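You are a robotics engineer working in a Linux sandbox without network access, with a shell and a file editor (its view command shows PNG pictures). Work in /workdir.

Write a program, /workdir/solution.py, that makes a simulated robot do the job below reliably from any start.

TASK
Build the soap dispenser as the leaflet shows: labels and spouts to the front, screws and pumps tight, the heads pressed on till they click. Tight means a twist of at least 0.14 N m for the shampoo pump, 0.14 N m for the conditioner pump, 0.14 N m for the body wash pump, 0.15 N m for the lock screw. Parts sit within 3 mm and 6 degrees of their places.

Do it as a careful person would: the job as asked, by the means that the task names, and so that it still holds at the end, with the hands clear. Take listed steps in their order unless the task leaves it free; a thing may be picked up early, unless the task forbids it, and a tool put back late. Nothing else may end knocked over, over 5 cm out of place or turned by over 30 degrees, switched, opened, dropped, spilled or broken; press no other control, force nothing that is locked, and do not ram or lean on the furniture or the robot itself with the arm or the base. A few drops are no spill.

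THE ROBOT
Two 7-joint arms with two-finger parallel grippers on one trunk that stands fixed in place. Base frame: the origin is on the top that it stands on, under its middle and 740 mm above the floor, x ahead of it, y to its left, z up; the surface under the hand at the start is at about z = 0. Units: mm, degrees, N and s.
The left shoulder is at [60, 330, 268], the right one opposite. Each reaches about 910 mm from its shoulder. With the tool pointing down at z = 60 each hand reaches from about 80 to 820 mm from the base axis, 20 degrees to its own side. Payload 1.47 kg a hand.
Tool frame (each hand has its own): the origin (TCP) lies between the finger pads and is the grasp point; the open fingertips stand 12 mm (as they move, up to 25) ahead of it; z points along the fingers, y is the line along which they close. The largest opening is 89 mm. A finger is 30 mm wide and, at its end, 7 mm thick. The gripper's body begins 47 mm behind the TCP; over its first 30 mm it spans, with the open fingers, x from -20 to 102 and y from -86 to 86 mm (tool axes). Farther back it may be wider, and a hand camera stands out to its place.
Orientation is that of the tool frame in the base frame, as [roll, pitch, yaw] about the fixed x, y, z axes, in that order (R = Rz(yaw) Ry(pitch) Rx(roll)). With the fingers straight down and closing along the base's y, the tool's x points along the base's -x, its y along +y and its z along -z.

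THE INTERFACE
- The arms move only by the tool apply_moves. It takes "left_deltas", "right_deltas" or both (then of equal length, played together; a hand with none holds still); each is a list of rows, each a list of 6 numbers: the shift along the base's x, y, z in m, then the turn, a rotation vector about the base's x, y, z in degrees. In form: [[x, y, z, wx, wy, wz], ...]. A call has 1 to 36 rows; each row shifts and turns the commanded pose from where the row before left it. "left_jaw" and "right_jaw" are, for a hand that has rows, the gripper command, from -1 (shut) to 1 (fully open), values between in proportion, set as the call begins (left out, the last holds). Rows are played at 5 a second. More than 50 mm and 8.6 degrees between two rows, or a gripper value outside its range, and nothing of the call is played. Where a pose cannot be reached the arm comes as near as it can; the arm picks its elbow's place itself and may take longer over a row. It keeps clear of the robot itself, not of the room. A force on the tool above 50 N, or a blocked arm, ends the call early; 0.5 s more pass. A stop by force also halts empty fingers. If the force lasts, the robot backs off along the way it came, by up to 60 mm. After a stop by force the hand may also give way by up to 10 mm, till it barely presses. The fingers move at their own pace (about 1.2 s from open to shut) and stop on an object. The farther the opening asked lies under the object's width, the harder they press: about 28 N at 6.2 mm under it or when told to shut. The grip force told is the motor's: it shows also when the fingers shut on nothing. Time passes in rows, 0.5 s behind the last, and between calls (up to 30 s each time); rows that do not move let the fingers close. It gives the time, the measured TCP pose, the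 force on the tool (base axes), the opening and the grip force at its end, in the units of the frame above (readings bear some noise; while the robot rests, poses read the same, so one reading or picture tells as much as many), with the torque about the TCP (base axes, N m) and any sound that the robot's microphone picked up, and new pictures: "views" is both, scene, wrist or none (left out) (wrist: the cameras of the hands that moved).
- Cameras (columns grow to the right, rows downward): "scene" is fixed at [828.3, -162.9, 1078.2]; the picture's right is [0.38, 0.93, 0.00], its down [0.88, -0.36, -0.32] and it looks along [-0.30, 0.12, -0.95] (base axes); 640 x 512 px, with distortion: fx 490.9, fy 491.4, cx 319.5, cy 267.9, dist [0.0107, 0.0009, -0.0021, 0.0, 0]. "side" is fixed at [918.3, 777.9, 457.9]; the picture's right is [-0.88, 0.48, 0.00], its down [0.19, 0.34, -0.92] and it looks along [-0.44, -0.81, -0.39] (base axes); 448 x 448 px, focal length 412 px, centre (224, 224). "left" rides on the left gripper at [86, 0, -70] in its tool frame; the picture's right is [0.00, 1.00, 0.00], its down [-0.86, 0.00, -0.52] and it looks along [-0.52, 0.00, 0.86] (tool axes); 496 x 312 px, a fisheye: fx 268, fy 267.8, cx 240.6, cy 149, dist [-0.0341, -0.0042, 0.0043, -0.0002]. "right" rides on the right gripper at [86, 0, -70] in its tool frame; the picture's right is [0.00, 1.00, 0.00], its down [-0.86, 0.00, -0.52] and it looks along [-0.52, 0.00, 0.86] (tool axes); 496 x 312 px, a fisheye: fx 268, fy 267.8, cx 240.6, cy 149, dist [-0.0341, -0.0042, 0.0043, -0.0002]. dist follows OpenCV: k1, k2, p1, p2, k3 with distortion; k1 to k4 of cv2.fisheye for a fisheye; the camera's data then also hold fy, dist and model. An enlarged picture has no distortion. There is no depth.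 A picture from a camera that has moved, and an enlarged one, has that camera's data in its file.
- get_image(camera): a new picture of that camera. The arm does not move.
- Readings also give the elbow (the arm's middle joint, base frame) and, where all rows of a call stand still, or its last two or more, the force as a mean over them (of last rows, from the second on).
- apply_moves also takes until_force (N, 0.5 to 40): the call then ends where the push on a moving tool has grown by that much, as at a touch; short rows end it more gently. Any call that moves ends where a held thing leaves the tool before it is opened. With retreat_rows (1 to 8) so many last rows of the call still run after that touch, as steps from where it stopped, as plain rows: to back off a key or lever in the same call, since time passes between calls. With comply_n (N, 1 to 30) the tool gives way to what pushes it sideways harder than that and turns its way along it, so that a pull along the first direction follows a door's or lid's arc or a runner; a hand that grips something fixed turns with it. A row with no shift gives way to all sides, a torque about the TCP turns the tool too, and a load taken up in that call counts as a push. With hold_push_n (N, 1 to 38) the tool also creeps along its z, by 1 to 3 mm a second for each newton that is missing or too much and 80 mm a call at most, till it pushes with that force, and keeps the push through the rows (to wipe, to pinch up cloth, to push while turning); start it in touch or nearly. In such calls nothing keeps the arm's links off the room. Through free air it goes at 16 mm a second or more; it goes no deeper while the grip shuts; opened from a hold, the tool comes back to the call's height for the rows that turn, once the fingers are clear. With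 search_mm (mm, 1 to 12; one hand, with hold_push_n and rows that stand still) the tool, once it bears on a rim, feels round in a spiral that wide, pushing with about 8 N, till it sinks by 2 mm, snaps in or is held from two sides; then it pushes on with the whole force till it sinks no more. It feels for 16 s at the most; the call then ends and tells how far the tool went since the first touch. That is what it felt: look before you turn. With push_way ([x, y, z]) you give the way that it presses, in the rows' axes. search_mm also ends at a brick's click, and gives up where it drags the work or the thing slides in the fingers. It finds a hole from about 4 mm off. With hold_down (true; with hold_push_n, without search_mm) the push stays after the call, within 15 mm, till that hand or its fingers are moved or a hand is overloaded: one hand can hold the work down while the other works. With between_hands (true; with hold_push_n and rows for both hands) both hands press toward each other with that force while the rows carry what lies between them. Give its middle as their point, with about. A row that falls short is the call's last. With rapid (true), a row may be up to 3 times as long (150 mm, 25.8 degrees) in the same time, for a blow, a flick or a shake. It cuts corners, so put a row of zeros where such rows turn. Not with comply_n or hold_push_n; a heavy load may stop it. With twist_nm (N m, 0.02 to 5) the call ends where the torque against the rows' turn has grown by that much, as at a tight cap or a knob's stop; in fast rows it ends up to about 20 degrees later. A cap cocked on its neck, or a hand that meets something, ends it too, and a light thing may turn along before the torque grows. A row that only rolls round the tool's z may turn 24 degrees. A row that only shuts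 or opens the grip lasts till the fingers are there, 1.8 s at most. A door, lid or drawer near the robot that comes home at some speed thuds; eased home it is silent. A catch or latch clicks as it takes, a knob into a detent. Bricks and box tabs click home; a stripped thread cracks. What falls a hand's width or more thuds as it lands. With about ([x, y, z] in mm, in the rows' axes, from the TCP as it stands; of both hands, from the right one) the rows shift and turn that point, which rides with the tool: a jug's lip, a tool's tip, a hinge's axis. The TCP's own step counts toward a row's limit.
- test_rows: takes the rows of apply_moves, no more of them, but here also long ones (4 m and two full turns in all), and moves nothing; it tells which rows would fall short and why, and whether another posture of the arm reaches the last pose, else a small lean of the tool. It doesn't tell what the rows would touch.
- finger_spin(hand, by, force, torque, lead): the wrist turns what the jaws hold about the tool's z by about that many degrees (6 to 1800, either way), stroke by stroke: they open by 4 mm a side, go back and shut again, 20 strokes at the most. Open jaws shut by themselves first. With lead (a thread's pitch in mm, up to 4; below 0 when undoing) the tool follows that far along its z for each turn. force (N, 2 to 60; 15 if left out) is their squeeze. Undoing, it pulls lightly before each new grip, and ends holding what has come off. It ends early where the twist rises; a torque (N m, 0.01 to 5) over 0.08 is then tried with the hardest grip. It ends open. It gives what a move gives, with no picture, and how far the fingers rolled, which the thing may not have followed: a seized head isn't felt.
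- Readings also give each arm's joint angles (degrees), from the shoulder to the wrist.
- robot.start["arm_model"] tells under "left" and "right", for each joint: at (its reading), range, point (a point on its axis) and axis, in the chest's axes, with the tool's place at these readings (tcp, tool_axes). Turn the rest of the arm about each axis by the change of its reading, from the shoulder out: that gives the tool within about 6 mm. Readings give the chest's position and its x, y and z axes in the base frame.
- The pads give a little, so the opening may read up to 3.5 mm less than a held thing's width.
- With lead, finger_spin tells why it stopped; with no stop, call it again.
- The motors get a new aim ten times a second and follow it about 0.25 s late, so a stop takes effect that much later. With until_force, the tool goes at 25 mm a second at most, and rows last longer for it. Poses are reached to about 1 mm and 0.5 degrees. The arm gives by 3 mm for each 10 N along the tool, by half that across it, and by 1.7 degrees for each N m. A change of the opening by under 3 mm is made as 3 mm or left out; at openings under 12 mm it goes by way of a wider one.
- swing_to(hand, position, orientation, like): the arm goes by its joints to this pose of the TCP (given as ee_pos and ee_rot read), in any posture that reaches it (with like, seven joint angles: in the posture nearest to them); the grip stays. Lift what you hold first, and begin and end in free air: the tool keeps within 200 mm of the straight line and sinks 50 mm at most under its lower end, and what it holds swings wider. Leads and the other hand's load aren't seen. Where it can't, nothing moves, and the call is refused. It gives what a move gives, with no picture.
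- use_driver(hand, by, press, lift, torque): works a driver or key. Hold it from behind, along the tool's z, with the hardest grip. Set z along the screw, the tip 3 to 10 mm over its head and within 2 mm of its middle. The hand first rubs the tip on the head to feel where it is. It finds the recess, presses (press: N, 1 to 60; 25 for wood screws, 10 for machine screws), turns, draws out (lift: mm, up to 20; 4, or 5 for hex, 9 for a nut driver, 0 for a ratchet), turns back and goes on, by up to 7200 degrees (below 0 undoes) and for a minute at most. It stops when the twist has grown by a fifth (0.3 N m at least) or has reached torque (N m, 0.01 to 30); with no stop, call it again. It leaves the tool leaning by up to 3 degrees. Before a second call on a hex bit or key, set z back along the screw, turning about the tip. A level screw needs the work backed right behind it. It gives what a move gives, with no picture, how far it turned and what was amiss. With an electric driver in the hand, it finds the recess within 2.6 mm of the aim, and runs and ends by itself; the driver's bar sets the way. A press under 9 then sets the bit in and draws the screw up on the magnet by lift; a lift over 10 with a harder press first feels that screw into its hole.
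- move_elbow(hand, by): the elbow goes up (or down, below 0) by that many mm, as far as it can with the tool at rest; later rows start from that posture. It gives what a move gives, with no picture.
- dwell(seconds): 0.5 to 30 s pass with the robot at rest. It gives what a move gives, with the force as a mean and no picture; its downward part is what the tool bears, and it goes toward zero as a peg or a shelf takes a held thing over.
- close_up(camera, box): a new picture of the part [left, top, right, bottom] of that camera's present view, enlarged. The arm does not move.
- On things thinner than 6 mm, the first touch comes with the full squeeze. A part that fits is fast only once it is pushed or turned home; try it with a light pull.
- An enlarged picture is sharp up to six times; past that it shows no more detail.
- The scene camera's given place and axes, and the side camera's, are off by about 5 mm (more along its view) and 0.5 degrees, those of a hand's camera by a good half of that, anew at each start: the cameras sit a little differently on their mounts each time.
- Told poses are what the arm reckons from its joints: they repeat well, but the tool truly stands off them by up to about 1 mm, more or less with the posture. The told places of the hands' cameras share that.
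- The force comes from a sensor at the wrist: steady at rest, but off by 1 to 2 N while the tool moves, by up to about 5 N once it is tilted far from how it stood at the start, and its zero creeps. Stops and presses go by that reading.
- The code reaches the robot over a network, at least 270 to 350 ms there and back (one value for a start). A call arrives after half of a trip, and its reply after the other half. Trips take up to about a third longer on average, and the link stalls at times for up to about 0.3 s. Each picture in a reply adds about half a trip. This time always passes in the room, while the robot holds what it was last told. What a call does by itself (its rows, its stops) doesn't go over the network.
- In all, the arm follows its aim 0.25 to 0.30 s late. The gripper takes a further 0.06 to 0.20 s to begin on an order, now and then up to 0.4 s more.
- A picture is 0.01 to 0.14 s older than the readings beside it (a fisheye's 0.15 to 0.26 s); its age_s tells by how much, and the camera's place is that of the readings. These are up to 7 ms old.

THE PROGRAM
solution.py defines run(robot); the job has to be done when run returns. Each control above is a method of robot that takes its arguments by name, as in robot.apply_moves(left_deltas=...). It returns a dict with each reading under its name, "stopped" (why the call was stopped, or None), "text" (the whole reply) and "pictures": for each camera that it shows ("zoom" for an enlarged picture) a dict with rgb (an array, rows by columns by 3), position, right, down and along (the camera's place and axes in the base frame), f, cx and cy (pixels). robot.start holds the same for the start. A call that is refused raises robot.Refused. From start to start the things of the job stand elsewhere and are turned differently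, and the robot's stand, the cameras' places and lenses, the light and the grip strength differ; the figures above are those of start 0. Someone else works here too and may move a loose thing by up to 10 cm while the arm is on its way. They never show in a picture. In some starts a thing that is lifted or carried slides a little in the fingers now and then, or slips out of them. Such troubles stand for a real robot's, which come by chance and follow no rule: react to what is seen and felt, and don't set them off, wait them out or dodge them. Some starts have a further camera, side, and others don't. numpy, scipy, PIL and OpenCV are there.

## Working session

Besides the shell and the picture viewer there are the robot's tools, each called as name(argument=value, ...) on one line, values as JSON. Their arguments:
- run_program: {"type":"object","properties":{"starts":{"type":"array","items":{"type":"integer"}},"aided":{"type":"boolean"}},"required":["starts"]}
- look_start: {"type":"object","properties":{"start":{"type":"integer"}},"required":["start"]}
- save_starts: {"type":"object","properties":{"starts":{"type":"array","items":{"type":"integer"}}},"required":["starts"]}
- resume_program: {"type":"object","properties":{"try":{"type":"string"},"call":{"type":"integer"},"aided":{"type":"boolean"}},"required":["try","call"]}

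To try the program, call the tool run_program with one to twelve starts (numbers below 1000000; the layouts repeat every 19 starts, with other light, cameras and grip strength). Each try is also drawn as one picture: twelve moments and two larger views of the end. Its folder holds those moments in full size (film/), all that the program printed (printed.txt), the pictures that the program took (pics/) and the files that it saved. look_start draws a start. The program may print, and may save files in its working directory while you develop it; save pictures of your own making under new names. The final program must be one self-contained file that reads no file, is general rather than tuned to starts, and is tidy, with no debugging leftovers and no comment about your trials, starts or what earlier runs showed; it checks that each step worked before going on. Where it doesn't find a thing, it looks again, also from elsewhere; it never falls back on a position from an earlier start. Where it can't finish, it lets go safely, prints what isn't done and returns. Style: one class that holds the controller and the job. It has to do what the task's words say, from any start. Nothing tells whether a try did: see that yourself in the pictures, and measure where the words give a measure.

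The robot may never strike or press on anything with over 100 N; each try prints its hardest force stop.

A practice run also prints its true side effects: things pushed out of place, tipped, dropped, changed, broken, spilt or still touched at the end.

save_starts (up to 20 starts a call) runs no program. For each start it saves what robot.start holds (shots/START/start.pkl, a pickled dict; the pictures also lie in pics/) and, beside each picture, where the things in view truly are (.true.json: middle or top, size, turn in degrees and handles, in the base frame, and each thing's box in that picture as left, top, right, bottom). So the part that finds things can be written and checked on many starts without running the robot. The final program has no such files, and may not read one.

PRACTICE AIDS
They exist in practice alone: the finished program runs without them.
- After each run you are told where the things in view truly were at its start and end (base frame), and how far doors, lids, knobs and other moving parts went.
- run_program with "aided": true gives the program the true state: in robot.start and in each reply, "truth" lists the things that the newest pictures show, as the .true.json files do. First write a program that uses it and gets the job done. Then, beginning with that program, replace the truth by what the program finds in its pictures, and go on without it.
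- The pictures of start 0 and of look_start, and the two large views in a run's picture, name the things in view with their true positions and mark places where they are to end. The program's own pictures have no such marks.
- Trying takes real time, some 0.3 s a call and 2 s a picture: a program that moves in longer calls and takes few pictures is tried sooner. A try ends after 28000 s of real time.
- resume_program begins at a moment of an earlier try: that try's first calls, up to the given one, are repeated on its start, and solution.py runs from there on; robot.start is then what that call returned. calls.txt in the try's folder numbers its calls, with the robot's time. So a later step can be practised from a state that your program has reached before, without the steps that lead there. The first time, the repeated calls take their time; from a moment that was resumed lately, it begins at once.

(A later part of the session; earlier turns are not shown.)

```bash
cd /workdir; cat src/e_robot.py | sed -n 1,420p
```

```text
# ---------------------------------------------------------------- the controller and the job

ATTEMPTS = 4
CRUISE = 140.0  # the hands cross the table above the tallest loose part
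TIGHT = 0.24    # the twist that screws and pumps get, N m
DOWN = [0, 0, -1]
SURE = 0.45     # the agreement at which a fit counts

# Heights in the stand's frame: a screw's tip and a pump's foot as they meet the thread, and tight.
SCREW_SET, SCREW_TIGHT = 109.5, 103.0
PUMP_SET, PUMP_TIGHT = 27.0, 18.5
RECESS, SOCKET = 3.0, 10.0  # how deep the key goes into a screw, and a stem into its head

# Places to try round a seat, the likeliest first: a camera tells less along its view (x) than across.
PECKS = sorted(((i + j / 2, 0.87 * j, 0) for i, j in product(range(-5, 6), repeat=2)),
               key=lambda spot: math.hypot(spot[0] + 0.2, 1.6 * spot[1]))[:23]

# Grip: the part's pose in the tool's frame. It came from origin and goes to place: a pose in the
# frame of what it is mounted on or, for a part that is only set aside, in the base frame.
Load = namedtuple("Load", "hand name grip width origin place aside")

# The steps of one stage may be done in any order.
Step = namedtuple("Step", "stage what part action")


class Failed(Exception):
    """A step did not work."""


class Builder:
    def __init__(self, robot):
        self.robot = robot
        self.state = robot.start
        self.lenses = robot.start["pictures"]
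        self.mounts = {camera: np.eye(4) for camera in ("scene", *SIDES)}
        self.tools = {hand: self.reading(hand) for hand in SIDES}  # steadier than single readings
        self.tint = None
        self.places = {}   # the pose of every known thing that is not in a hand or on the stand
        self.mounted = {}  # the poses of the mounted parts in the stand's frame
        self.load = None
        self.tries = 23

    # ---- moving

    def call(self, control, **arguments):
        reply = getattr(self.robot, control)(**arguments)
        if "left_ee_pos" in reply:
            self.state = reply
        return reply

    def reading(self, hand):
        pose = shift(*self.state[f"{hand}_ee_pos"])
        pose[:3, :3] = Rotation.from_euler("xyz", self.state[f"{hand}_ee_rot"], degrees=True).as_matrix()
        return pose

    def gap(self, hand):
        return self.state[f"{hand}_finger_gap"]

    def play(self, hand, rows, opening=None, **options):
        """Plays rows (mm and degrees) in as many calls as it takes; tells whether all were played."""
        aim = self.tools[hand]
        for row in rows:
            aim = shift(*(aim[:3, 3] + row[:3])) @ turn(*row[3:]) @ shift(*-aim[:3, 3]) @ aim
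        rows = (np.array(rows) / [1000, 1000, 1000, 1, 1, 1]).tolist()
        if opening is not None:
            options[f"{hand}_jaw"] = float(np.clip(opening / 44.5 - 1, -1, 1))
        for first in range(0, len(rows), 36):
            stopped = self.call("apply_moves", **{f"{hand}_deltas": rows[first:first + 36]}, **options)["stopped"]
            if stopped:
                break
        self.tools[hand] = self.reading(hand) if stopped or differ(aim, self.reading(hand), 1.8, 0.8) else aim
        if self.load and opening is None and abs(self.gap(self.load.hand) - self.load.width) > 4 - 2 * (self.load.width < 8):
            name, self.load = self.load.name, None
            raise Failed(f"the {name} slipped out of the fingers")
        return not stopped

    def move(self, hand, *poses, step=40.0, rest=2, **options):
        """Goes through the poses in straight lines and rests."""
        rows, start = [], self.tools[hand]
        for pose in poses:
            way = pose[:3, 3] - start[:3, 3]
            twist = Rotation.from_matrix(pose[:3, :3] @ start[:3, :3].T).as_rotvec(degrees=True)
            count = max(1, math.ceil(max(np.linalg.norm(way) / step, np.linalg.norm(twist) / 8.4)))
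            rows += [np.append(way, twist) / count] * count
            start = pose
        return self.play(hand, rows + [np.zeros(6)] * rest, **options)

    def reach(self, hand, *poses, **options):
        """Goes through free air to the last of the poses, and makes sure that it got there."""
        for way in (poses, poses[-1:]):
            if not self.move(hand, *way, **options):
                raise Failed(f"the {hand} hand was stopped: {self.state['stopped']}")
            if not differ(self.tools[hand], poses[-1], 1, 0.5):
                return
        raise Failed(f"the {hand} hand does not reach {poses[-1][:3, 3].round()}")

    def rise(self, hand, height, step=12.0):
        self.move(hand, shift(z=height) @ self.tools[hand], step=step, rest=0)

    def lower(self, hand, goal, force=4.0, step=1.5, beyond=2.0):
        """Goes down to a pose and a little farther, till it touches; gives how far above it that was."""
        self.move(hand, shift(z=-beyond) @ goal, step=step, rest=1, until_force=force)
        return self.reading(hand)[2, 3] - goal[2, 3]

    def peck(self, hand, goal, spot, lift):
        """Goes up a little and down again to a spot beside the goal; gives how far above it that touched."""
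        aim, height = shift(*apply(turn(z=tool_yaw(goal)), spot)) @ goal, self.tools[hand][2, 3] + lift
        self.move(hand, shift(z=lift) @ self.tools[hand], shift(z=height - aim[2, 3]) @ aim, step=3, rest=1)
        return self.lower(hand, aim, 3, step=1.0)

    def click(self, hand, force):
        """Presses straight down with this force; tells whether something clicked."""
        self.move(hand, shift(z=-34) @ self.tools[hand], step=2, until_force=force)
        self.note("click", force, self.state.get("heard"))
        return bool(self.state.get("heard"))

    def jaws(self, hand, opening):
        self.play(hand, np.zeros((3, 6)), opening)

    def travel(self, hand, goal, opening=None, stay_high=False):
        """Goes to a pose over everything in the way, with the other arm aside."""
        for other in SIDES:
            if other != hand and differ(self.tools[other], self.berth(other), 30, 20):
                self.park(other)
        self.cross(hand, goal, opening, stay_high)

    def berth(self, hand):
        return shift(330, 540 * SIDES[hand], 330) @ downward(38 * SIDES[hand])

    def park(self, hand):
        if differ(self.tools[hand], self.berth(hand), 30, 20):
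            self.cross(hand, self.berth(hand), stay_high=True)

    def cross(self, hand, goal, opening=None, stay_high=False):
        """Goes up, over and down to a pose, turning the way that suits the wrist."""
        self.raise_elbow(hand)
        start = self.tools[hand]
        wound = SIDES[hand] * self.state[f"{hand}_joint angles"][6]
        wound += wrap(wrist_turn(hand, start) - wound)
        spin = wrist_turn(hand, goal) - wound + wrap(bearing(hand, goal) - bearing(hand, start))
        lean = Rotation.from_matrix(start[:3, :3].T @ (turn(z=-spin) @ goal)[:3, :3]).as_rotvec(degrees=True)
        count = max(1, math.ceil(max(apart(start, goal) / 39, (abs(spin) + np.linalg.norm(lean)) / 8.2)))
        poses = []
        for share in np.linspace(0, 1, count + 1):
            pose = turn(z=share * spin) @ start @ turn(*(share * lean))
            pose[:3, 3] = start[:3, 3] + share * (goal[:3, 3] - start[:3, 3])
            poses.append(pose)
        needs = self.safe_heights(hand, poses, opening, CRUISE if apart(start, goal) > 90 else 0)
        for pose, need in zip(poses, np.minimum(np.maximum.accumulate(needs), np.maximum.accumulate(needs[::-1])[::-1])):
            pose[2, 3] = need
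        self.reach(hand, *poses, *([] if stay_high else [goal]), step=48, opening=opening)

    def raise_elbow(self, hand):
        """Keeps the elbow over the arm's line, or the shoulder would wind itself up."""
        aside = apply(turn(z=-bearing(hand, self.tools[hand])), self.state[f"{hand}_elbow"] - shoulder(hand))[1]
        if abs(aside) > 85:
            self.call("move_elbow", hand=hand, by=100)
            self.tools[hand] = self.reading(hand)

    def safe_heights(self, hand, poses, opening, lowest):
        """For each pose the TCP's height at which the hand and its load pass over the things nearby."""
        local = [surface(gripper(round(gap))) for gap in (self.gap(hand), opening) if gap is not None]
        margin = 15
        if self.load and self.load.hand == hand:
            local, margin = [*local, apply(self.load.grip, surface(model_of(self.load.name)))], 30
        near, broad = (relief(self.obstacles(), by) for by in (25, 60))
        heights = []
        for pose in poses:
            points = apply(pose, np.vstack(local))
            heights.append(pose[2, 3] + max(0, margin - headroom(near, points).min(), lowest - points[:, 2].min(),
                                            60 - headroom(broad, wrist(hand, pose)).min()))
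        return np.array(heights)

    # ---- what is where

    def pose_of(self, name):
        return self.places["stand"] @ self.mounted[name] if name in self.mounted else self.places[name]

    def world(self, without=None):
        """The known things outside the hands as models and poses."""
        return [(model_of(name), self.pose_of(name)) for name in (*self.places, *self.mounted) if name != without]

    def obstacles(self, without=None):
        """The known things, and the room behind and beside the trays, which the hands leave alone."""
        things = self.world(without)
        if all(tray in self.places for tray in TRAYS):
            (back, _), (right, left) = self.area(*TRAYS, margin=25)
            behind = tuple(Solid(28, left - right, 1, 0, 40 * k, 14 - 28 * k, (left + right) / 2) for k in range(1, 8))
            beside = tuple(Solid(500, 200, 1, 0, 120, 100, y) for y in (right - 105, left + 105))
            things.append((behind + beside, shift(back)))
        return things

    def area(self, *names, margin):
        """The bounds in x and in y of some things."""
        points = np.vstack([apply(self.pose_of(name), surface(model_of(name))) for name in names])
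        return tuple(zip(points.min(0)[:2] - margin, points.max(0)[:2] + margin))

    def nearer_hand(self, pose):
        return "left" if pose[1, 3] > 0 else "right"

    # ---- seeing

    def look(self, camera, *things, margin):
        """A view that shows the things (models and poses) and a margin round them as large as it can."""
        points = np.vstack([apply(pose, surface(grown(model, margin))) for model, pose in things])
        lens = self.lenses[camera]
        told = self.tools[camera] @ CAMERA if camera in SIDES else camera_pose(lens)
        pixels = project(lens, points, told @ self.mounts[camera])
        size = np.array(lens["rgb"].shape[1::-1])
        low, high = np.clip(pixels.min(0), 0, size), np.clip(pixels.max(0), 0, size)
        if camera in SIDES and (high - low).max() > size[1]:
            picture = self.call("get_image", camera=camera)["pictures"][camera]
        else:
            half = np.maximum((high - low) / 2, size[0] / 12)
            middle = np.clip((low + high) / 2, half, size - half)
            box = [int(round(value)) for value in (*(middle - half), *(middle + half))]
            picture = self.call("close_up", camera=camera, box=box)["pictures"]["zoom"]
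            picture = shrunk(picture, np.linalg.norm(points.mean(0) - told[:3, 3]) / picture["f"] / 0.12)
        if camera not in SIDES:
            return make_view(picture, self.mounts[camera])
        self.tools[camera] = camera_pose(picture) @ inv(CAMERA)
        hand = grown(gripper(round(self.gap(camera)))[:-2], 1.2)
        return make_view(picture, self.mounts[camera], [(hand, self.tools[camera])])

    def look_from(self, hand, yaw, ahead, height, model, pose, margin):
        """A view of a thing from the side toward yaw, with the tool so far that way and so high."""
        arm = apply(flat(*pose[:2, 3], 0, yaw), [ahead, 0, 0])[:2] - shoulder(hand)[:2]
        place = shoulder(hand)[:2] + arm * min(1, 655 / np.linalg.norm(arm))
        self.travel(hand, shift(*place, height) @ downward(yaw), stay_high=True)
        return self.look(hand, (model, pose), margin=margin)

    def overview(self):
        """The table as the scene camera sees it with both arms aside, in three enlarged views."""
        for hand in SIDES:
            self.park(hand)
        return [self.look("scene", ((Solid(420, 400, 1, 0, 100),), shift(510, y)), margin=0) for y in (-340, 0, 340)]

    def scout(self, area):
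        """An area of the table as the hand cameras see it from high above."""
        (back, front), (right, left) = area
        views = []
        for y in np.linspace(right + 90, left - 90, math.ceil((left - right) / 240)):
            pose = shift((back + front) / 2, y)
            views.append(self.look_from(self.nearer_hand(pose), 0, 90, 290, RIM, pose, 100))
        return views

    def floors(self):
        return relief([(model_of(name), self.pose_of(name)) for name in (*FIXTURES, *self.mounted) if name != "yoke"], 0)

    def find(self, views, name, area):
        """The best place for a thing in the views, and how well they bear it out."""
        part = PARTS[name]
        poses = search(views, part, area, self.tint)
        if name == "pump tray":
            poses = [pose for each in poses[:4] for pose in turned(each, 180)]
        if name in self.places:
            poses.append(self.places[name].copy())
        floors = None if name in FIXTURES else self.floors()
        fits = []
        for pose in poses:
            if name in FIXTURES:
                pose, score = fit(views, part.model, pose, (4, 4, 9, 0, 0, 1.5), step=2.0)
            else:
                under = ground(floors, apply(pose, surface(grown(part.model[:1], -2)))).max()
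                pose[2, 3] = under if under < 15 else part.floor
                pose, score = fit(views, part.model, pose, (4.5, 4.5, 0, 0, 0, 4 * bool(part.period)), step=1.5)
            if part.colour:
                score *= min(1, colour_share(views, part, pose, self.tint) / 0.3)
            fits.append((flat(*pose[:2, 3], 0, yaw_of(pose)) if name in FIXTURES else pose, score * self.vacant(name, pose)))
        self.note("find", name, fits)
        return best_of(fits)

    def vacant(self, name, pose):
        """Whether no other thing of its like is known to lie at this pose."""
        like = FIXTURES if name in FIXTURES else ("stand", "yoke", "grid", "pan")
        return name not in like or all(apart(self.places[other], pose) > (150 if name in FIXTURES else 30)
                                       for other in like if other != name and other in self.places)

    def locate(self, views, name):
        """Finds a thing in the views, first on the trays; tells whether it did."""
        for area in ([] if name in FIXTURES else [self.area(*TRAYS, margin=0)]) + [TABLE]:
            pose, score = self.find(views, name, area)
            if score > SURE:
                self.places[name] = pose
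                return True
        return False

    def seek(self, views, name):
        """Finds a thing in the views or else with the hand cameras."""
        if not self.locate(views, name) and not self.locate(self.scout(((330, 690), (-540, 540))), name):
            raise Failed(f"the {name} is not to be found")

    def survey(self):
        """Finds everything but the screws, and how the cameras sit."""
        views = self.overview()
        for name in FIXTURES:
            self.seek(views, name)
        self.calibrate("scene", FIXTURES, [views], 9)
        rough, self.tint = self.places["stand"], table_tint(views, self.places["stand"])
        for hand in SIDES:
            stand = self.places["stand"]
            close = [self.look_from(hand, bearing(hand, stand) + spin, 40, height, STAND, stand, 10)
                     for spin, height in ((-115, 175), (-40, 215), (40, 165), (115, 190))]
            self.places["stand"] = fit(close, STAND, stand, (24, 24, 0, 0, 0, 3), step=3.0)[0]
            self.calibrate(hand, ["stand"], [[view] for view in close], 8)
        correction = self.places["stand"] @ inv(rough)
        for view in views:
            view["pose"] = correction @ view["pose"]
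        self.mounts["scene"] = inv(views[0]["told"]) @ views[0]["pose"]
        for name in TRAYS:
            self.places[name] = correction @ self.places[name]
        for name in PARTS:
            if name not in FIXTURES:
                self.seek(views, name)

    def calibrate(self, camera, names, groups, span):
        """Finds how a camera sits from things on the table; each group of views is from one place."""
        for spans, step in (((span, span, span, 0, 0, 1), 2.0), ((1, 1, 1, 0, 0, 0.5), 1.0)):
            sightings = []
            for name in names:
                model, seen = model_of(name), []
                for views in groups:
                    pose = fit(views, model, self.places[name], spans, step=step)[0]
                    view = max(views, key=lambda each: len(visible_edges(each, model, pose, 8.0)[0]))
                    seen.append((view, refine(views, model, pose, pose, (2, 2, 2, 1, 1, 1))))
                sightings.append((model, seen))
            self.mounts[camera], poses = calibrate(sightings)
            self.places.update(zip(names, poses))
            for view in sum(groups, []):
                view["pose"] = view["told"] @ self.mounts[camera]
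        scores = [agreement(views, STAND, self.places["stand"]) for views in groups]
        self.note("calibrated", camera, self.mounts[camera], self.places["stand"], scores)
        if min(scores) < SURE:
            raise Failed(f"the {camera} camera does not show the stand where it was")

    def note(self, *arguments):
        pass

    def find_screws(self):
        """Finds the screws that are not yet mounted, standing or lying."""
        for name in SCREWS:
            self.places.pop(name, None)
        missing, found = [name for name in SCREWS if name not in self.mounted], []
        block = apply(self.places["pump tray"], [*BLOCK, 17])
        for views, area in ((self.overview, self.area("pump tray", margin=60)), (self.overview, TABLE),
                            (lambda: self.scout(self.area("pump tray", margin=0)), self.area("pump tray", margin=60))):
            for spot in dark_spots(views(), area, block, self.world(), self.tint)[:5]:
                if all(apart(shift(*spot), pose @ shift(z=12)) > 15 for pose in found):
                    pose, score = self.inspect(spot)
                    found += [pose] * (score > SURE)
                    self.places.update(zip(missing, sorted(found, key=lean_of)))
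                    if len(found) == len(missing):
                        return
        raise Failed("a screw is not to be found")

    def inspect(self, spot):
        """The pose of a screw near a spot as seen from two sides, and how well it is borne out."""
        spot = shift(*spot[:2])
        hand = self.nearer_hand(shift(y=100) @ spot)
        views = [self.look_from(hand, bearing(hand, spot) + spin, 10, 75, (rod(60, 0, 30),), spot, 4) for spin in (-60, 60)]
        if apart(spot, self.places["pump tray"]) < 170:
            self.measure(views, "pump tray", (4, 4, 0, 0, 0, 0.3))
        under = ground(self.floors(), spot[None, :3, 3])[0]
        floor, others = under if under < 11 else TRAY_FLOOR, self.world()
        starts = [flat(*spot[:2, 3], floor, yaw) @ LYING for yaw in range(0, 360, 30)]
        fits = [fit(views, SCREW, start, (8.5, 8.5, 0, 0, 0, 15 * (not upright(start))), others, 1.2)
                for start in (shift(z=floor) @ spot, *starts)]
        self.note("inspect", [(pose, score, blackness(views, pose, others)) for pose, score in fits])
        return best_of((pose, score * blackness(views, pose, others)) for pose, score in fits)

    def face_front(self, name):
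        """Turns a flask's known pose so that its front is the side with the label."""
        hand = self.nearer_hand(self.places[name])
        *faces, last = sorted(turned(self.places[name], 90), key=lambda pose: pose[0, 1])
        for pose in faces:
            view = self.look_from(hand, yaw_of(pose) - 90, 45, 185, FLASK, pose, 10)
            pose, score = fit([view], FLASK, pose, (8, 8, 0, 0, 0, 4), self.world(name))
            if score < SURE:
                raise Failed(f"the {name} is not where it was")
            if shows_label(view, pose):
                break
        else:
            pose = last
        self.places[name] = pose

    def measure(self, views, name, spans):
        """Corrects a thing's known pose if the views show it near there; tells whether they do."""
        others = self.world(name)
        if self.load:
            others.append((model_of(self.load.name), self.tools[self.load.hand] @ self.load.grip))
        pose, score = fit(views, model_of(name), self.pose_of(name), spans, others, max(1.0, max(spans[:3]) / 7))
        if score > SURE and name in self.mounted:
            self.mounted[name] = inv(self.places["stand"]) @ pose
        elif score > SURE:
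            self.places[name] = pose
        return score > SURE

    def expect(self, views, name, spans):
        if not self.measure(views, name, spans):
            raise Failed(f"the {name} is not where it should be")

    def check_load(self, view, widely):
        """Measures how the held part sits in the fingers, where it may have slid."""
        hand, name, grip, width = self.load[:4]
        model, pose, others = model_of(name), self.tools[hand] @ grip, self.world()
        pads = self.tools[hand] @ shift(z=fingertip(width) - 5)
        snug = (1.0, 0.5, 0.15, 0.4, 0.6, 0.5)
        pose, score = fit([view], model, pose, snug, others, pivot=pads)
        steps = [(0, 0, z, 0, tilt, 0) for z in (0, 12, 24) for tilt in (0, -12, 12)] if widely else [np.zeros(6)]
        slid, better = best_of(fit([view], model, stepped(pose, pads, step), (7, 0.4, 6, 0.3, 6, 0.3), others, 1.2, pads)
                               for step in steps)
        if better > max(score + 0.08, SURE) and differ(pose, slid, 1.5, 2.5):
            self.note("slid", name, inv(pose) @ slid, score, better)
            pose, score = slid, better
        # Most parts sit in the fingers just as they were measured before, unless they clearly moved.
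        moved = np.linalg.norm(apply(pose - self.tools[hand] @ grip, surface(model)), axis=1).max()
        self.note("moved", round(moved, 1))
        if score > SURE and (moved > 2.8 or kind_of(name) in ("screw", "key")):
```

```bash
cd /workdir; cat src/e_robot.py | sed -n 420,830p
```

```text
        if score > SURE and (moved > 2.8 or kind_of(name) in ("screw", "key")):
            self.load = self.load._replace(grip=inv(self.tools[hand]) @ pose)

    # ---- planning

    def reliefs(self, without=None):
        return [relief(self.obstacles(without), margin) for margin in (0.4, 3.5, 55)]

    def strains(self, name, options, poses, reliefs):
        """For each hand and hold, the least strain with the part at one of the poses, and that pose."""
        rise = min(HANDLING[kind_of(name)].depth, 109 if kind_of(name) == "pump" else 21) + 35
        table = np.array([[strain(hand, pose @ hold.pose, hold.opening, rise, reliefs) for pose in poses]
                          for hand, hold in options])
        return table.min(1), [poses[index] for index in table.argmin(1)]

    def ease(self, name, pose, reliefs):
        """The least strain with which a part at this pose can be gripped."""
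        options = [(hand, hold) for hand in SIDES for hold in holds(kind_of(name))]
        return self.strains(name, options, turned(pose, HANDLING[kind_of(name)].period), reliefs)[0].min()

    def hemmed_in(self, name):
        return name in self.places and self.ease(name, self.places[name], self.reliefs(name)) == np.inf

    def spare_places(self, name):
        """Poses on free floor of the trays at which a part may be set aside; each with its equals."""
        near, period, places = relief(self.world(name), 22), HANDLING[kind_of(name)].period, []
        for tray in TRAYS:
            for x in range(-105, 106, 35):
                for y in range(-90, 91, 30):
                    spot = self.places[tray] @ shift(x, y, TRAY_FLOOR)
                    postures = [turned(pose, period) for pose in turned(spot, 30)[:period // 30]]
                    if name in SCREWS:
                        postures += [[pose @ LYING] for pose in turned(spot, 30)]
                    places += [poses for poses in postures
                               if ground(near, apply(poses[0], surface(model_of(name)))).max() <= TRAY_FLOOR + 1]
        return places

    def plan(self, name, *stops):
        """How to carry a part to each stop (a list of equal poses), setting it aside to grip anew if need be.

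        Gives the hand, the hold, the part's pose for it, and the first stop's pose or the place aside.
        """
        kind, reliefs = kind_of(name), self.reliefs(name)
        options = [(hand, hold) for hand in SIDES for hold in holds(kind)]
        takes, starts = self.strains(name, options, turned(self.places[name], HANDLING[kind].period), reliefs)
        ends = [self.strains(name, options, poses, reliefs) for poses in stops]
        extras = np.array([hold.cost for _, hold in options])
        costs, goals = extras + sum(end[0] for end in ends), ends[0][1]
        aside = np.zeros(len(options), bool)
        if (takes + costs).min() == np.inf and kind not in ("key", "pump"):
            useful = np.flatnonzero((takes + extras <= np.sort(takes + extras)[:10].max()) & (takes < np.inf)
                                    | (costs < np.inf) | (extras < 0.5))
            options, starts, goals = ([each[index] for index in useful] for each in (options, starts, goals))
            takes, extras, costs, aside = (each[useful] for each in (takes, extras, costs, aside))
            spare = [self.strains(name, options, poses, reliefs) for poses in self.spare_places(name)]
            table = np.array([strains for strains, _ in spare]).reshape(-1, len(options))
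            for _ in range(2):
                via = table + (table + costs).min(1, keepdims=True) + extras + 20
                for index in np.flatnonzero(via.min(0, initial=np.inf) < costs):
                    place = via[:, index].argmin()
                    costs[index], goals[index], aside[index] = via[place, index], spare[place][1][index], True
        best = np.argmin(takes + costs)
        self.note("plan", name, options[best], takes[best], costs[best], starts[best], goals[best], aside[best])
        if takes[best] + costs[best] == np.inf:
            raise Failed(f"there is no way to grip the {name}")
        return *options[best], starts[best], goals[best], aside[best]

    # ---- taking and placing

    def take(self, name, target, *stops):
        """Picks a part up so that it can go to the stops, which are poses in the target's frame."""
        frame = self.pose_of(target)
        hand, hold, self.places[name], goal, aside = self.plan(name, *([frame @ pose for pose in stop] for stop in stops))
        model, opening = model_of(name), hold.opening
        round_ = HANDLING[kind_of(name)].period == 30 and upright(self.places[name])
        tool = self.places[name] @ hold.pose
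        over = apply(self.places[name], surface(model))[:, 2].max() + 25 - apply(tool, surface(gripper(opening)))[:, 2].min()
        self.travel(hand, shift(z=over) @ tool, opening)
        view = self.look(hand, (model, self.places[name]), margin=11)
        self.expect([view], name, (8, 8, 0, 0, 0, 0 if round_ else 18 if name in SCREWS else 5))
        tool = self.places[name] @ hold.pose
        self.reach(hand, shift(z=over - 3) @ tool, shift(z=over - 18) @ tool, step=15, rest=0)
        if self.lower(hand, shift(z=3) @ tool, 6, step=5, beyond=0) > 1.5 or self.lower(hand, tool, 3, 1, beyond=0) > 2.5:
            raise Failed(f"the fingers met something over the {name}")
        self.jaws(hand, 0)
        if abs(self.gap(hand) - hold.width) > 4 - 2 * (hold.width < 8):
            raise Failed(f"the fingers did not close on the {name}")
        origin = self.places.pop(name)
        self.load = Load(hand, name, inv(self.tools[hand]) @ origin, hold.width, origin, goal if aside else inv(frame) @ goal, aside)
        self.rise(hand, 20, step=5)
        if HANDLING[kind_of(name)].depth > 30:
            self.rise(hand, HANDLING[kind_of(name)].depth - 10)

    def shove(self, name):
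        """Pushes a lying screw with one finger, sideways or back, to where it can be gripped."""
        reliefs, pose, hand = self.reliefs(name), self.places[name], self.nearer_hand(self.places["pump tray"])
        options = [(np.inf, None, None, None, None)]
        for spin, distance in product(range(0, 181, 15), (15, 30, 45)):
            frame = flat(*(pose @ inv(LYING))[:3, 3], yaw_of(self.places["pump tray"]) + spin)
            if ground(reliefs[0], apply(frame, [[x, 0, 0] for x in range(distance + 5)])).max() > frame[2, 3] + 1:
                continue
            rear = apply(inv(frame) @ pose, surface(SCREW))[:, 0].min() - 5
            ways = []
            for gap, side, way, pitch, roll in product((14, 28), (-1, 1), (-1, 1), (0, 15, 30), (0, 15)):
                finger = turn(x=-roll * side) @ grasp((0, -side * (gap + 7) / 2, 0), 90 - 90 * way, -way * pitch, gap, way * CORNER)
                start, end = (frame @ shift(rear + x, 0, 8.4) @ finger for x in (-3, distance))
                ways.append((sum(strain(hand, tool, gap, 30, reliefs) for tool in (start, end)), gap, start, end))
            cost, *way = min(ways, key=lambda each: each[0])
            push = shift(*distance * frame[:3, 0])
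            if cost < np.inf:
                options.append((cost + min(self.ease(name, push @ pose, reliefs), 20) - distance / 30, *way, push))
        cost, gap, start, end, push = min(options, key=lambda option: option[0])
        self.note("shove", cost, hand, gap, start, end)
        if cost == np.inf:
            raise Failed(f"there is no way to free the {name}")
        self.travel(hand, shift(z=35) @ start, gap)
        if self.lower(hand, start, 3, step=3, beyond=0) < 3:
            self.move(hand, shift(z=self.tools[hand][2, 3] - start[2, 3]) @ end, step=3, until_force=8)
        self.rise(hand, 30)
        pose, score = self.inspect(apply(push @ self.places.pop(name), [0, 0, 12]))
        if score < SURE:
            raise Failed(f"the {name} did not go where it was pushed")
        self.places[name] = pose

    def tool_for(self, pose):
        """The tool's pose that brings the held part to this pose."""
        return pose @ inv(self.load.grip)

    def held(self):
        return model_of(self.load.name), self.tools[self.load.hand] @ self.load.grip

    def let_go(self):
        """Opens the hand that holds a part and takes it up; tells which hand that is."""
        hand, width, self.load = self.load.hand, self.load.width, None
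        self.jaws(hand, opening_for(width))
        self.rise(hand, 45)
        return hand

    def set_down(self, place):
        """Stands or lays the held part on a free place."""
        hand, name = self.load[:2]
        self.travel(hand, self.tool_for(shift(z=40) @ place))
        self.check_load(self.look(hand, self.held(), margin=15), widely=True)
        self.reach(hand, self.tool_for(shift(z=8) @ place), step=10, rest=0)
        if self.lower(hand, self.tool_for(place), 2.5, step=1.0, beyond=4) > 3:
            raise Failed(f"the {name} met something as it was set down")
        self.places[name] = place
        self.let_go()

    def align(self, target, seat, depth):
        """Brings the held part close over a seat, a pose in the target's frame; gives the tool's goal."""
        hand, base = self.load.hand, "stand" if target in self.mounted else target
        self.travel(hand, self.tool_for(shift(z=depth + 35) @ self.pose_of(target) @ seat))
        around = (model_of(base), self.places[base]) if base == "stand" else ((rod(120, 0, 44),), self.pose_of(target) @ seat)
        view = self.look(hand, self.held(), around, margin=12)
        self.check_load(view, widely=True)
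        self.expect([view], base, (6, 6, 0, 0, 0, 2 if base == "stand" else 0.3))
        goal = self.tool_for(self.pose_of(target) @ seat)
        self.reach(hand, shift(z=depth + 30) @ goal, shift(z=depth + 14) @ goal, step=10, rest=0)
        if self.lower(hand, shift(z=depth + 4 if depth < 100 else 26) @ goal, step=5, beyond=0) > 1.5:
            raise Failed(f"the {self.load.name} met something over its place")
        view = self.look(hand, self.held(), (model_of(self.load.name), self.pose_of(target) @ seat), margin=14)
        self.check_load(view, widely=False)
        self.measure([view], target, (1.5, 1.5, 0, 0, 0, 0.5 if target == "stand" else 0))
        return self.tool_for(self.pose_of(target) @ seat)

    def sink(self, goal, within=1.6):
        """Lowers the held part till the tool is this near its goal, trying round about where it catches."""
        hand, name = self.load[:2]
        pitch, centre, spots, catch = HANDLING[kind_of(name)].play, np.zeros(3), list(PECKS), -np.inf
        while spots:
            spot = centre + pitch * np.array(spots.pop(0))
            short = self.peck(hand, goal, spot, 1.8 * (catch > 0))
            self.note("short", name, spot[:2], round(short, 1))
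            if short < within:
                return
            if short < catch - 3:  # through one hole and on the rim of the next
                centre, spots = spot, PECKS[1:]
            catch = short if catch < 0 else min(catch, short)
        raise Failed(f"the {name} does not go into its place")

    def fetch(self, name, target, seat):
        """Gets a part into a hand in a grip that takes it to its seat."""
        for _ in range(4):
            if not self.load:
                self.take(name, target, turned(seat, HANDLING[kind_of(name)].period))
            if not self.load.aside:
                return
            self.set_down(self.load.place)
        raise Failed(f"the {name} does not come into the right grip")

    def release(self, target):
        """Leaves the held part in its seat on the target; tells which hand held it."""
        self.mounted[self.load.name] = self.mounted.get(target, np.eye(4)) @ self.load.place
        return self.let_go()

    def confirm(self, hand, name):
        """Makes sure that a part sits in its seat."""
        seat = self.mounted[name]
        view = self.look(hand, (model_of(name), self.pose_of(name)), margin=8)
        seen = self.measure([view], name, (2, 2, 2, 0, 0, 0 if HANDLING[kind_of(name)].period == 30 else 3))
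        self.note("seated", name, seen, inv(seat) @ self.mounted[name])
        if not seen:
            self.places[name] = self.places["stand"] @ self.mounted.pop(name)
            raise Failed(f"the {name} does not sit in its place")
        self.mounted[name] = seat

    # ---- the steps

    def mount(self, name, seat, target="stand"):
        """Puts a part into its seat, a pose in the target's frame."""
        if not self.load and kind_of(name) == "flask":
            self.face_front(name)
        self.fetch(name, target, seat)
        self.sink(self.align(target, self.load.place, HANDLING[kind_of(name)].depth))
        self.confirm(self.release(target), name)

    def set_screw(self, name):
        """Puts a screw into the free post that is farther from the screws' tray."""
        if not self.load and name not in self.places:
            self.find_screws()
        seats = [shift(side * POST_X, 0, SCREW_SET - POST_TOP) for side in (-1, 1)]
        seat = max((seat for seat in seats if all(apart(self.mounted["yoke"] @ seat, self.mounted[screw]) > 20
                                                  for screw in SCREWS if screw in self.mounted)),
                   key=lambda seat: apart(self.pose_of("yoke") @ seat, shift(*shoulder(self.nearer_hand(self.places["pump tray"])))))
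        if not upright(self.load.origin if self.load else self.places[name]):
            for _ in range(3):
                if self.hemmed_in(name):
                    self.shove(name)
            self.fetch(name, "yoke", shift(z=7) @ seat)
            self.sink(self.align("yoke", self.load.place, 4.5))
            self.places[name] = self.pose_of("yoke") @ seat
            hand = self.let_go()
            self.expect([self.look(hand, (SCREW, self.places[name]), margin=12)], name, (2, 2, 7, 0, 0, 0))
        self.mount(name, seat, "yoke")

    def spin(self, name, lead, tight, torque):
        """Turns a screw or a pump down with the fingers till its foot is at this height and it resists."""
        hold = min(holds(kind_of(name)), key=lambda each: each.pose[2, 2])
        pose, reliefs, opening = self.pose_of(name), self.reliefs(name), hold.opening
        hand = min(SIDES, key=lambda side: strain(side, flat(*pose[:3, 3], bearing(side, pose)) @ hold.pose, opening, 30, reliefs))
        for _ in range(7):
            self.mounted[name] = flat(*self.mounted[name][:3, 3], bearing(hand, pose) - yaw_of(self.places["stand"]))
            self.travel(hand, shift(z=45) @ self.pose_of(name) @ hold.pose, opening)
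            self.expect([self.look(hand, (STAND, self.places["stand"]), margin=10)], "stand", (6, 6, 0, 0, 0, 3))
            self.expect([self.look(hand, (model_of(name)[1:], self.pose_of(name)), margin=12)], name, (0.5, 0.5, 6, 0, 0, 0))
            tool = self.pose_of(name) @ hold.pose
            self.reach(hand, shift(z=40) @ tool, shift(z=30) @ tool, rest=0)
            if self.lower(hand, tool, step=4, beyond=0) > 2:
                raise Failed(f"the fingers met something over the {name}")
            stopped = self.call("finger_spin", hand=hand, by=1800, lead=lead, force=15, torque=torque)["stopped"]
            self.tools[hand] = self.reading(hand)
            self.mounted[name][2, 3] = max(tight, self.mounted[name][2, 3] + self.tools[hand][2, 3] - tool[2, 3])
            self.jaws(hand, opening)
            self.rise(hand, 45)
            if stopped and self.mounted[name][2, 3] < tight + 2:
                self.mounted[name][2, 3] = tight
                return
        raise Failed(f"the {name} does not turn home")

    def key_seats(self, screw):
        return turned(flat(*self.mounted[screw][:3, 3], 0) @ shift(z=23.5 - RECESS), 30)

    def twist(self, hand, axis, by, **options):
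        """Turns the hand slowly about an upright axis through a point; tells whether that was stopped."""
        rows = [[0, 0, 0, 0, 0, math.copysign(3, by)]] * round(abs(by) / 3)
        played = self.play(hand, rows, about=(axis - self.tools[hand][:3, 3]).tolist(), **options)
        self.tools[hand] = self.reading(hand)
        return not played

    def tighten(self, screw):
        """Tightens a screw with the key, a sixth of a turn at a time."""
        if not self.load:
            self.take("key", "stand", *(self.key_seats(each) for each in SCREWS))
        hand, reliefs = self.load.hand, self.reliefs()
        seat = min(self.key_seats(screw), key=lambda pose: sum(min(50, strain(
            hand, self.tool_for(self.places["stand"] @ pose @ turn(z=-by)), 18, 35 * (by == 0), reliefs)) for by in (0, 33, 66)))
        goal = self.align(screw, inv(self.mounted[screw]) @ seat, RECESS)
        spots = list(PECKS[:self.tries])
        for _ in range(30):
            touch = self.peck(hand, goal, 0.6 * np.array(spots[0]), 0)
            tip = self.held()[1][:3, 3]
            stopped = self.twist(hand, tip, -66, hold_push_n=5, push_way=DOWN, twist_nm=TIGHT)
            short = self.reading(hand)[2, 3] - goal[2, 3]
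            self.note("key", spots[0][:2], round(touch, 1), round(short, 1), stopped)
            if short < RECESS - 1.2:
                self.twist(hand, tip, 3)
            else:
                spots.pop(0)
            self.rise(hand, RECESS + 3 - short, step=2)
            if stopped and short < RECESS - 1.2:
                return
            if not spots:
                break
        raise Failed(f"the key does not tighten the {screw}")

    def return_key(self):
        if self.load:
            seat = flat(*HOLDER, TRAY_FLOOR, yaw_of(inv(self.places["pump tray"]) @ self.load.origin))
            self.sink(self.align("pump tray", seat, HANDLING["key"].depth))
            self.places["key"] = self.places["pump tray"] @ seat
            self.let_go()

    def press_head(self, colour):
        """Presses a head on its pump with the spout to the front."""
        name, pump = f"{colour} head", f"{colour} pump"
        self.mounted[pump] = shift(*self.mounted[pump][:3, 3])
        self.fetch(name, pump, flat(0, 0, STEM_TOP - SOCKET, -90))
        self.sink(self.align(pump, self.load.place, SOCKET), within=SOCKET - 1.6)
        clicked = self.click(self.load.hand, 18)
        hand = self.release(pump)
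        for force in (28, 38):
            if not clicked:
                self.jaws(hand, 0)
                tips = apply(self.tools[hand], [0, 0, fingertip(0)])
                over = shift(*apply(self.pose_of(name), [0, 0, 18 + SOCKET]) - tips) @ self.tools[hand]
                self.reach(hand, shift(z=10) @ over, over, step=10)
                clicked = self.click(hand, force)
                self.move(hand, shift(z=25) @ over, step=10, rest=0)
        self.confirm(hand, name)

    def fit_pump(self, colour):
        """Screws a pump into its flask."""
        name = f"{colour} pump"
        if name not in self.mounted:
            self.mount(name, shift(z=PUMP_SET - PLATE), f"{colour} flask")
        self.spin(name, 3.0, PUMP_TIGHT, TIGHT)

    def steps(self):
        """The steps in the leaflet's order."""
        yield Step(1, "finding the parts", None, self.survey)
        yield Step(2, "the drip pan", "pan", partial(self.mount, "pan", shift(0, PAN_Y, PLATE)))
        yield Step(3, "the drip grid", "grid", partial(self.mount, "grid", shift(0, PAN_Y, PLATE + PAN_FLOOR)))
        for k, colour in enumerate(COLOURS):
            pocket = shift((k - 1) * POCKET_PITCH, POCKET_Y, PLATE)
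            yield Step(4, f"the {colour} flask", f"{colour} flask", partial(self.mount, f"{colour} flask", pocket))
        yield Step(5, "the yoke", "yoke", partial(self.mount, "yoke", shift(0, POCKET_Y, POST_TOP)))
        for screw in SCREWS:
            yield Step(6.1, f"the {screw}", screw, partial(self.set_screw, screw))
        for screw in SCREWS:
            yield Step(6.2, f"turning in the {screw}", screw, partial(self.spin, screw, 1.0, SCREW_TIGHT, TIGHT))
        for screw in SCREWS:
            yield Step(6.3, f"tightening the {screw}", "key", partial(self.tighten, screw))
        yield Step(6.4, "putting the key back", "key", self.return_key)
        for colour in COLOURS:
            yield Step(7, f"the {colour} pump", f"{colour} pump", partial(self.fit_pump, colour))
        for colour in COLOURS:
            yield Step(8, f"the {colour} head", f"{colour} head", partial(self.press_head, colour))

    def withdraw(self):
        """Takes the hands up from whatever they were at."""
        for hand in SIDES:
            self.tools[hand] = self.reading(hand)
            if not (self.load and self.load.hand == hand) and self.state[f"{hand}_gripper_force"] > 5:
                self.jaws(hand, opening_for(self.gap(hand)))
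            if self.tools[hand][2, 3] < 260:
                self.rise(hand, 25, step=5)

    def recover(self, needed):
        """Looks over the table anew after a step went wrong."""
        self.withdraw()
        if needed:
            views = self.overview()
            for name in PARTS:
                if name in self.places and name != needed:
                    self.locate(views, name)
            if needed in SCREWS:
                self.places.pop(needed, None)
            elif needed not in self.mounted and not self.load:
                self.seek(views, needed)

    def attempt(self, step):
        """Does a step, trying again where it goes wrong; tells whether it is done."""
        for attempt in range(ATTEMPTS):
            try:
                if attempt:
                    self.recover(step.part)
                step.action()
                return True
            except (Failed, self.robot.Refused) as failure:
                print(f"{step.what}: {failure}")
                self.note("FAILED", step.what, failure)
        return False

    def finish(self):
        """Puts back what a hand still holds, and takes the hands clear."""
        try:
            self.withdraw()
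            if self.load:
                self.set_down(self.load.origin)
            for hand in SIDES:
                self.park(hand)
        except (Failed, self.robot.Refused) as failure:
            print(f"clearing the hands: {failure}")

    def build(self):
        steps = list(self.steps())
        while steps:
            step = min((step for step in steps if step.stage == steps[0].stage), key=lambda step: self.hemmed_in(step.part))
            if not self.attempt(step):
                break
            steps.remove(step)
        self.finish()
        print("Not done: " + ", ".join(step.what for step in steps) if steps else "The dispenser is built.")


def run(robot):
    Builder(robot).build()
```

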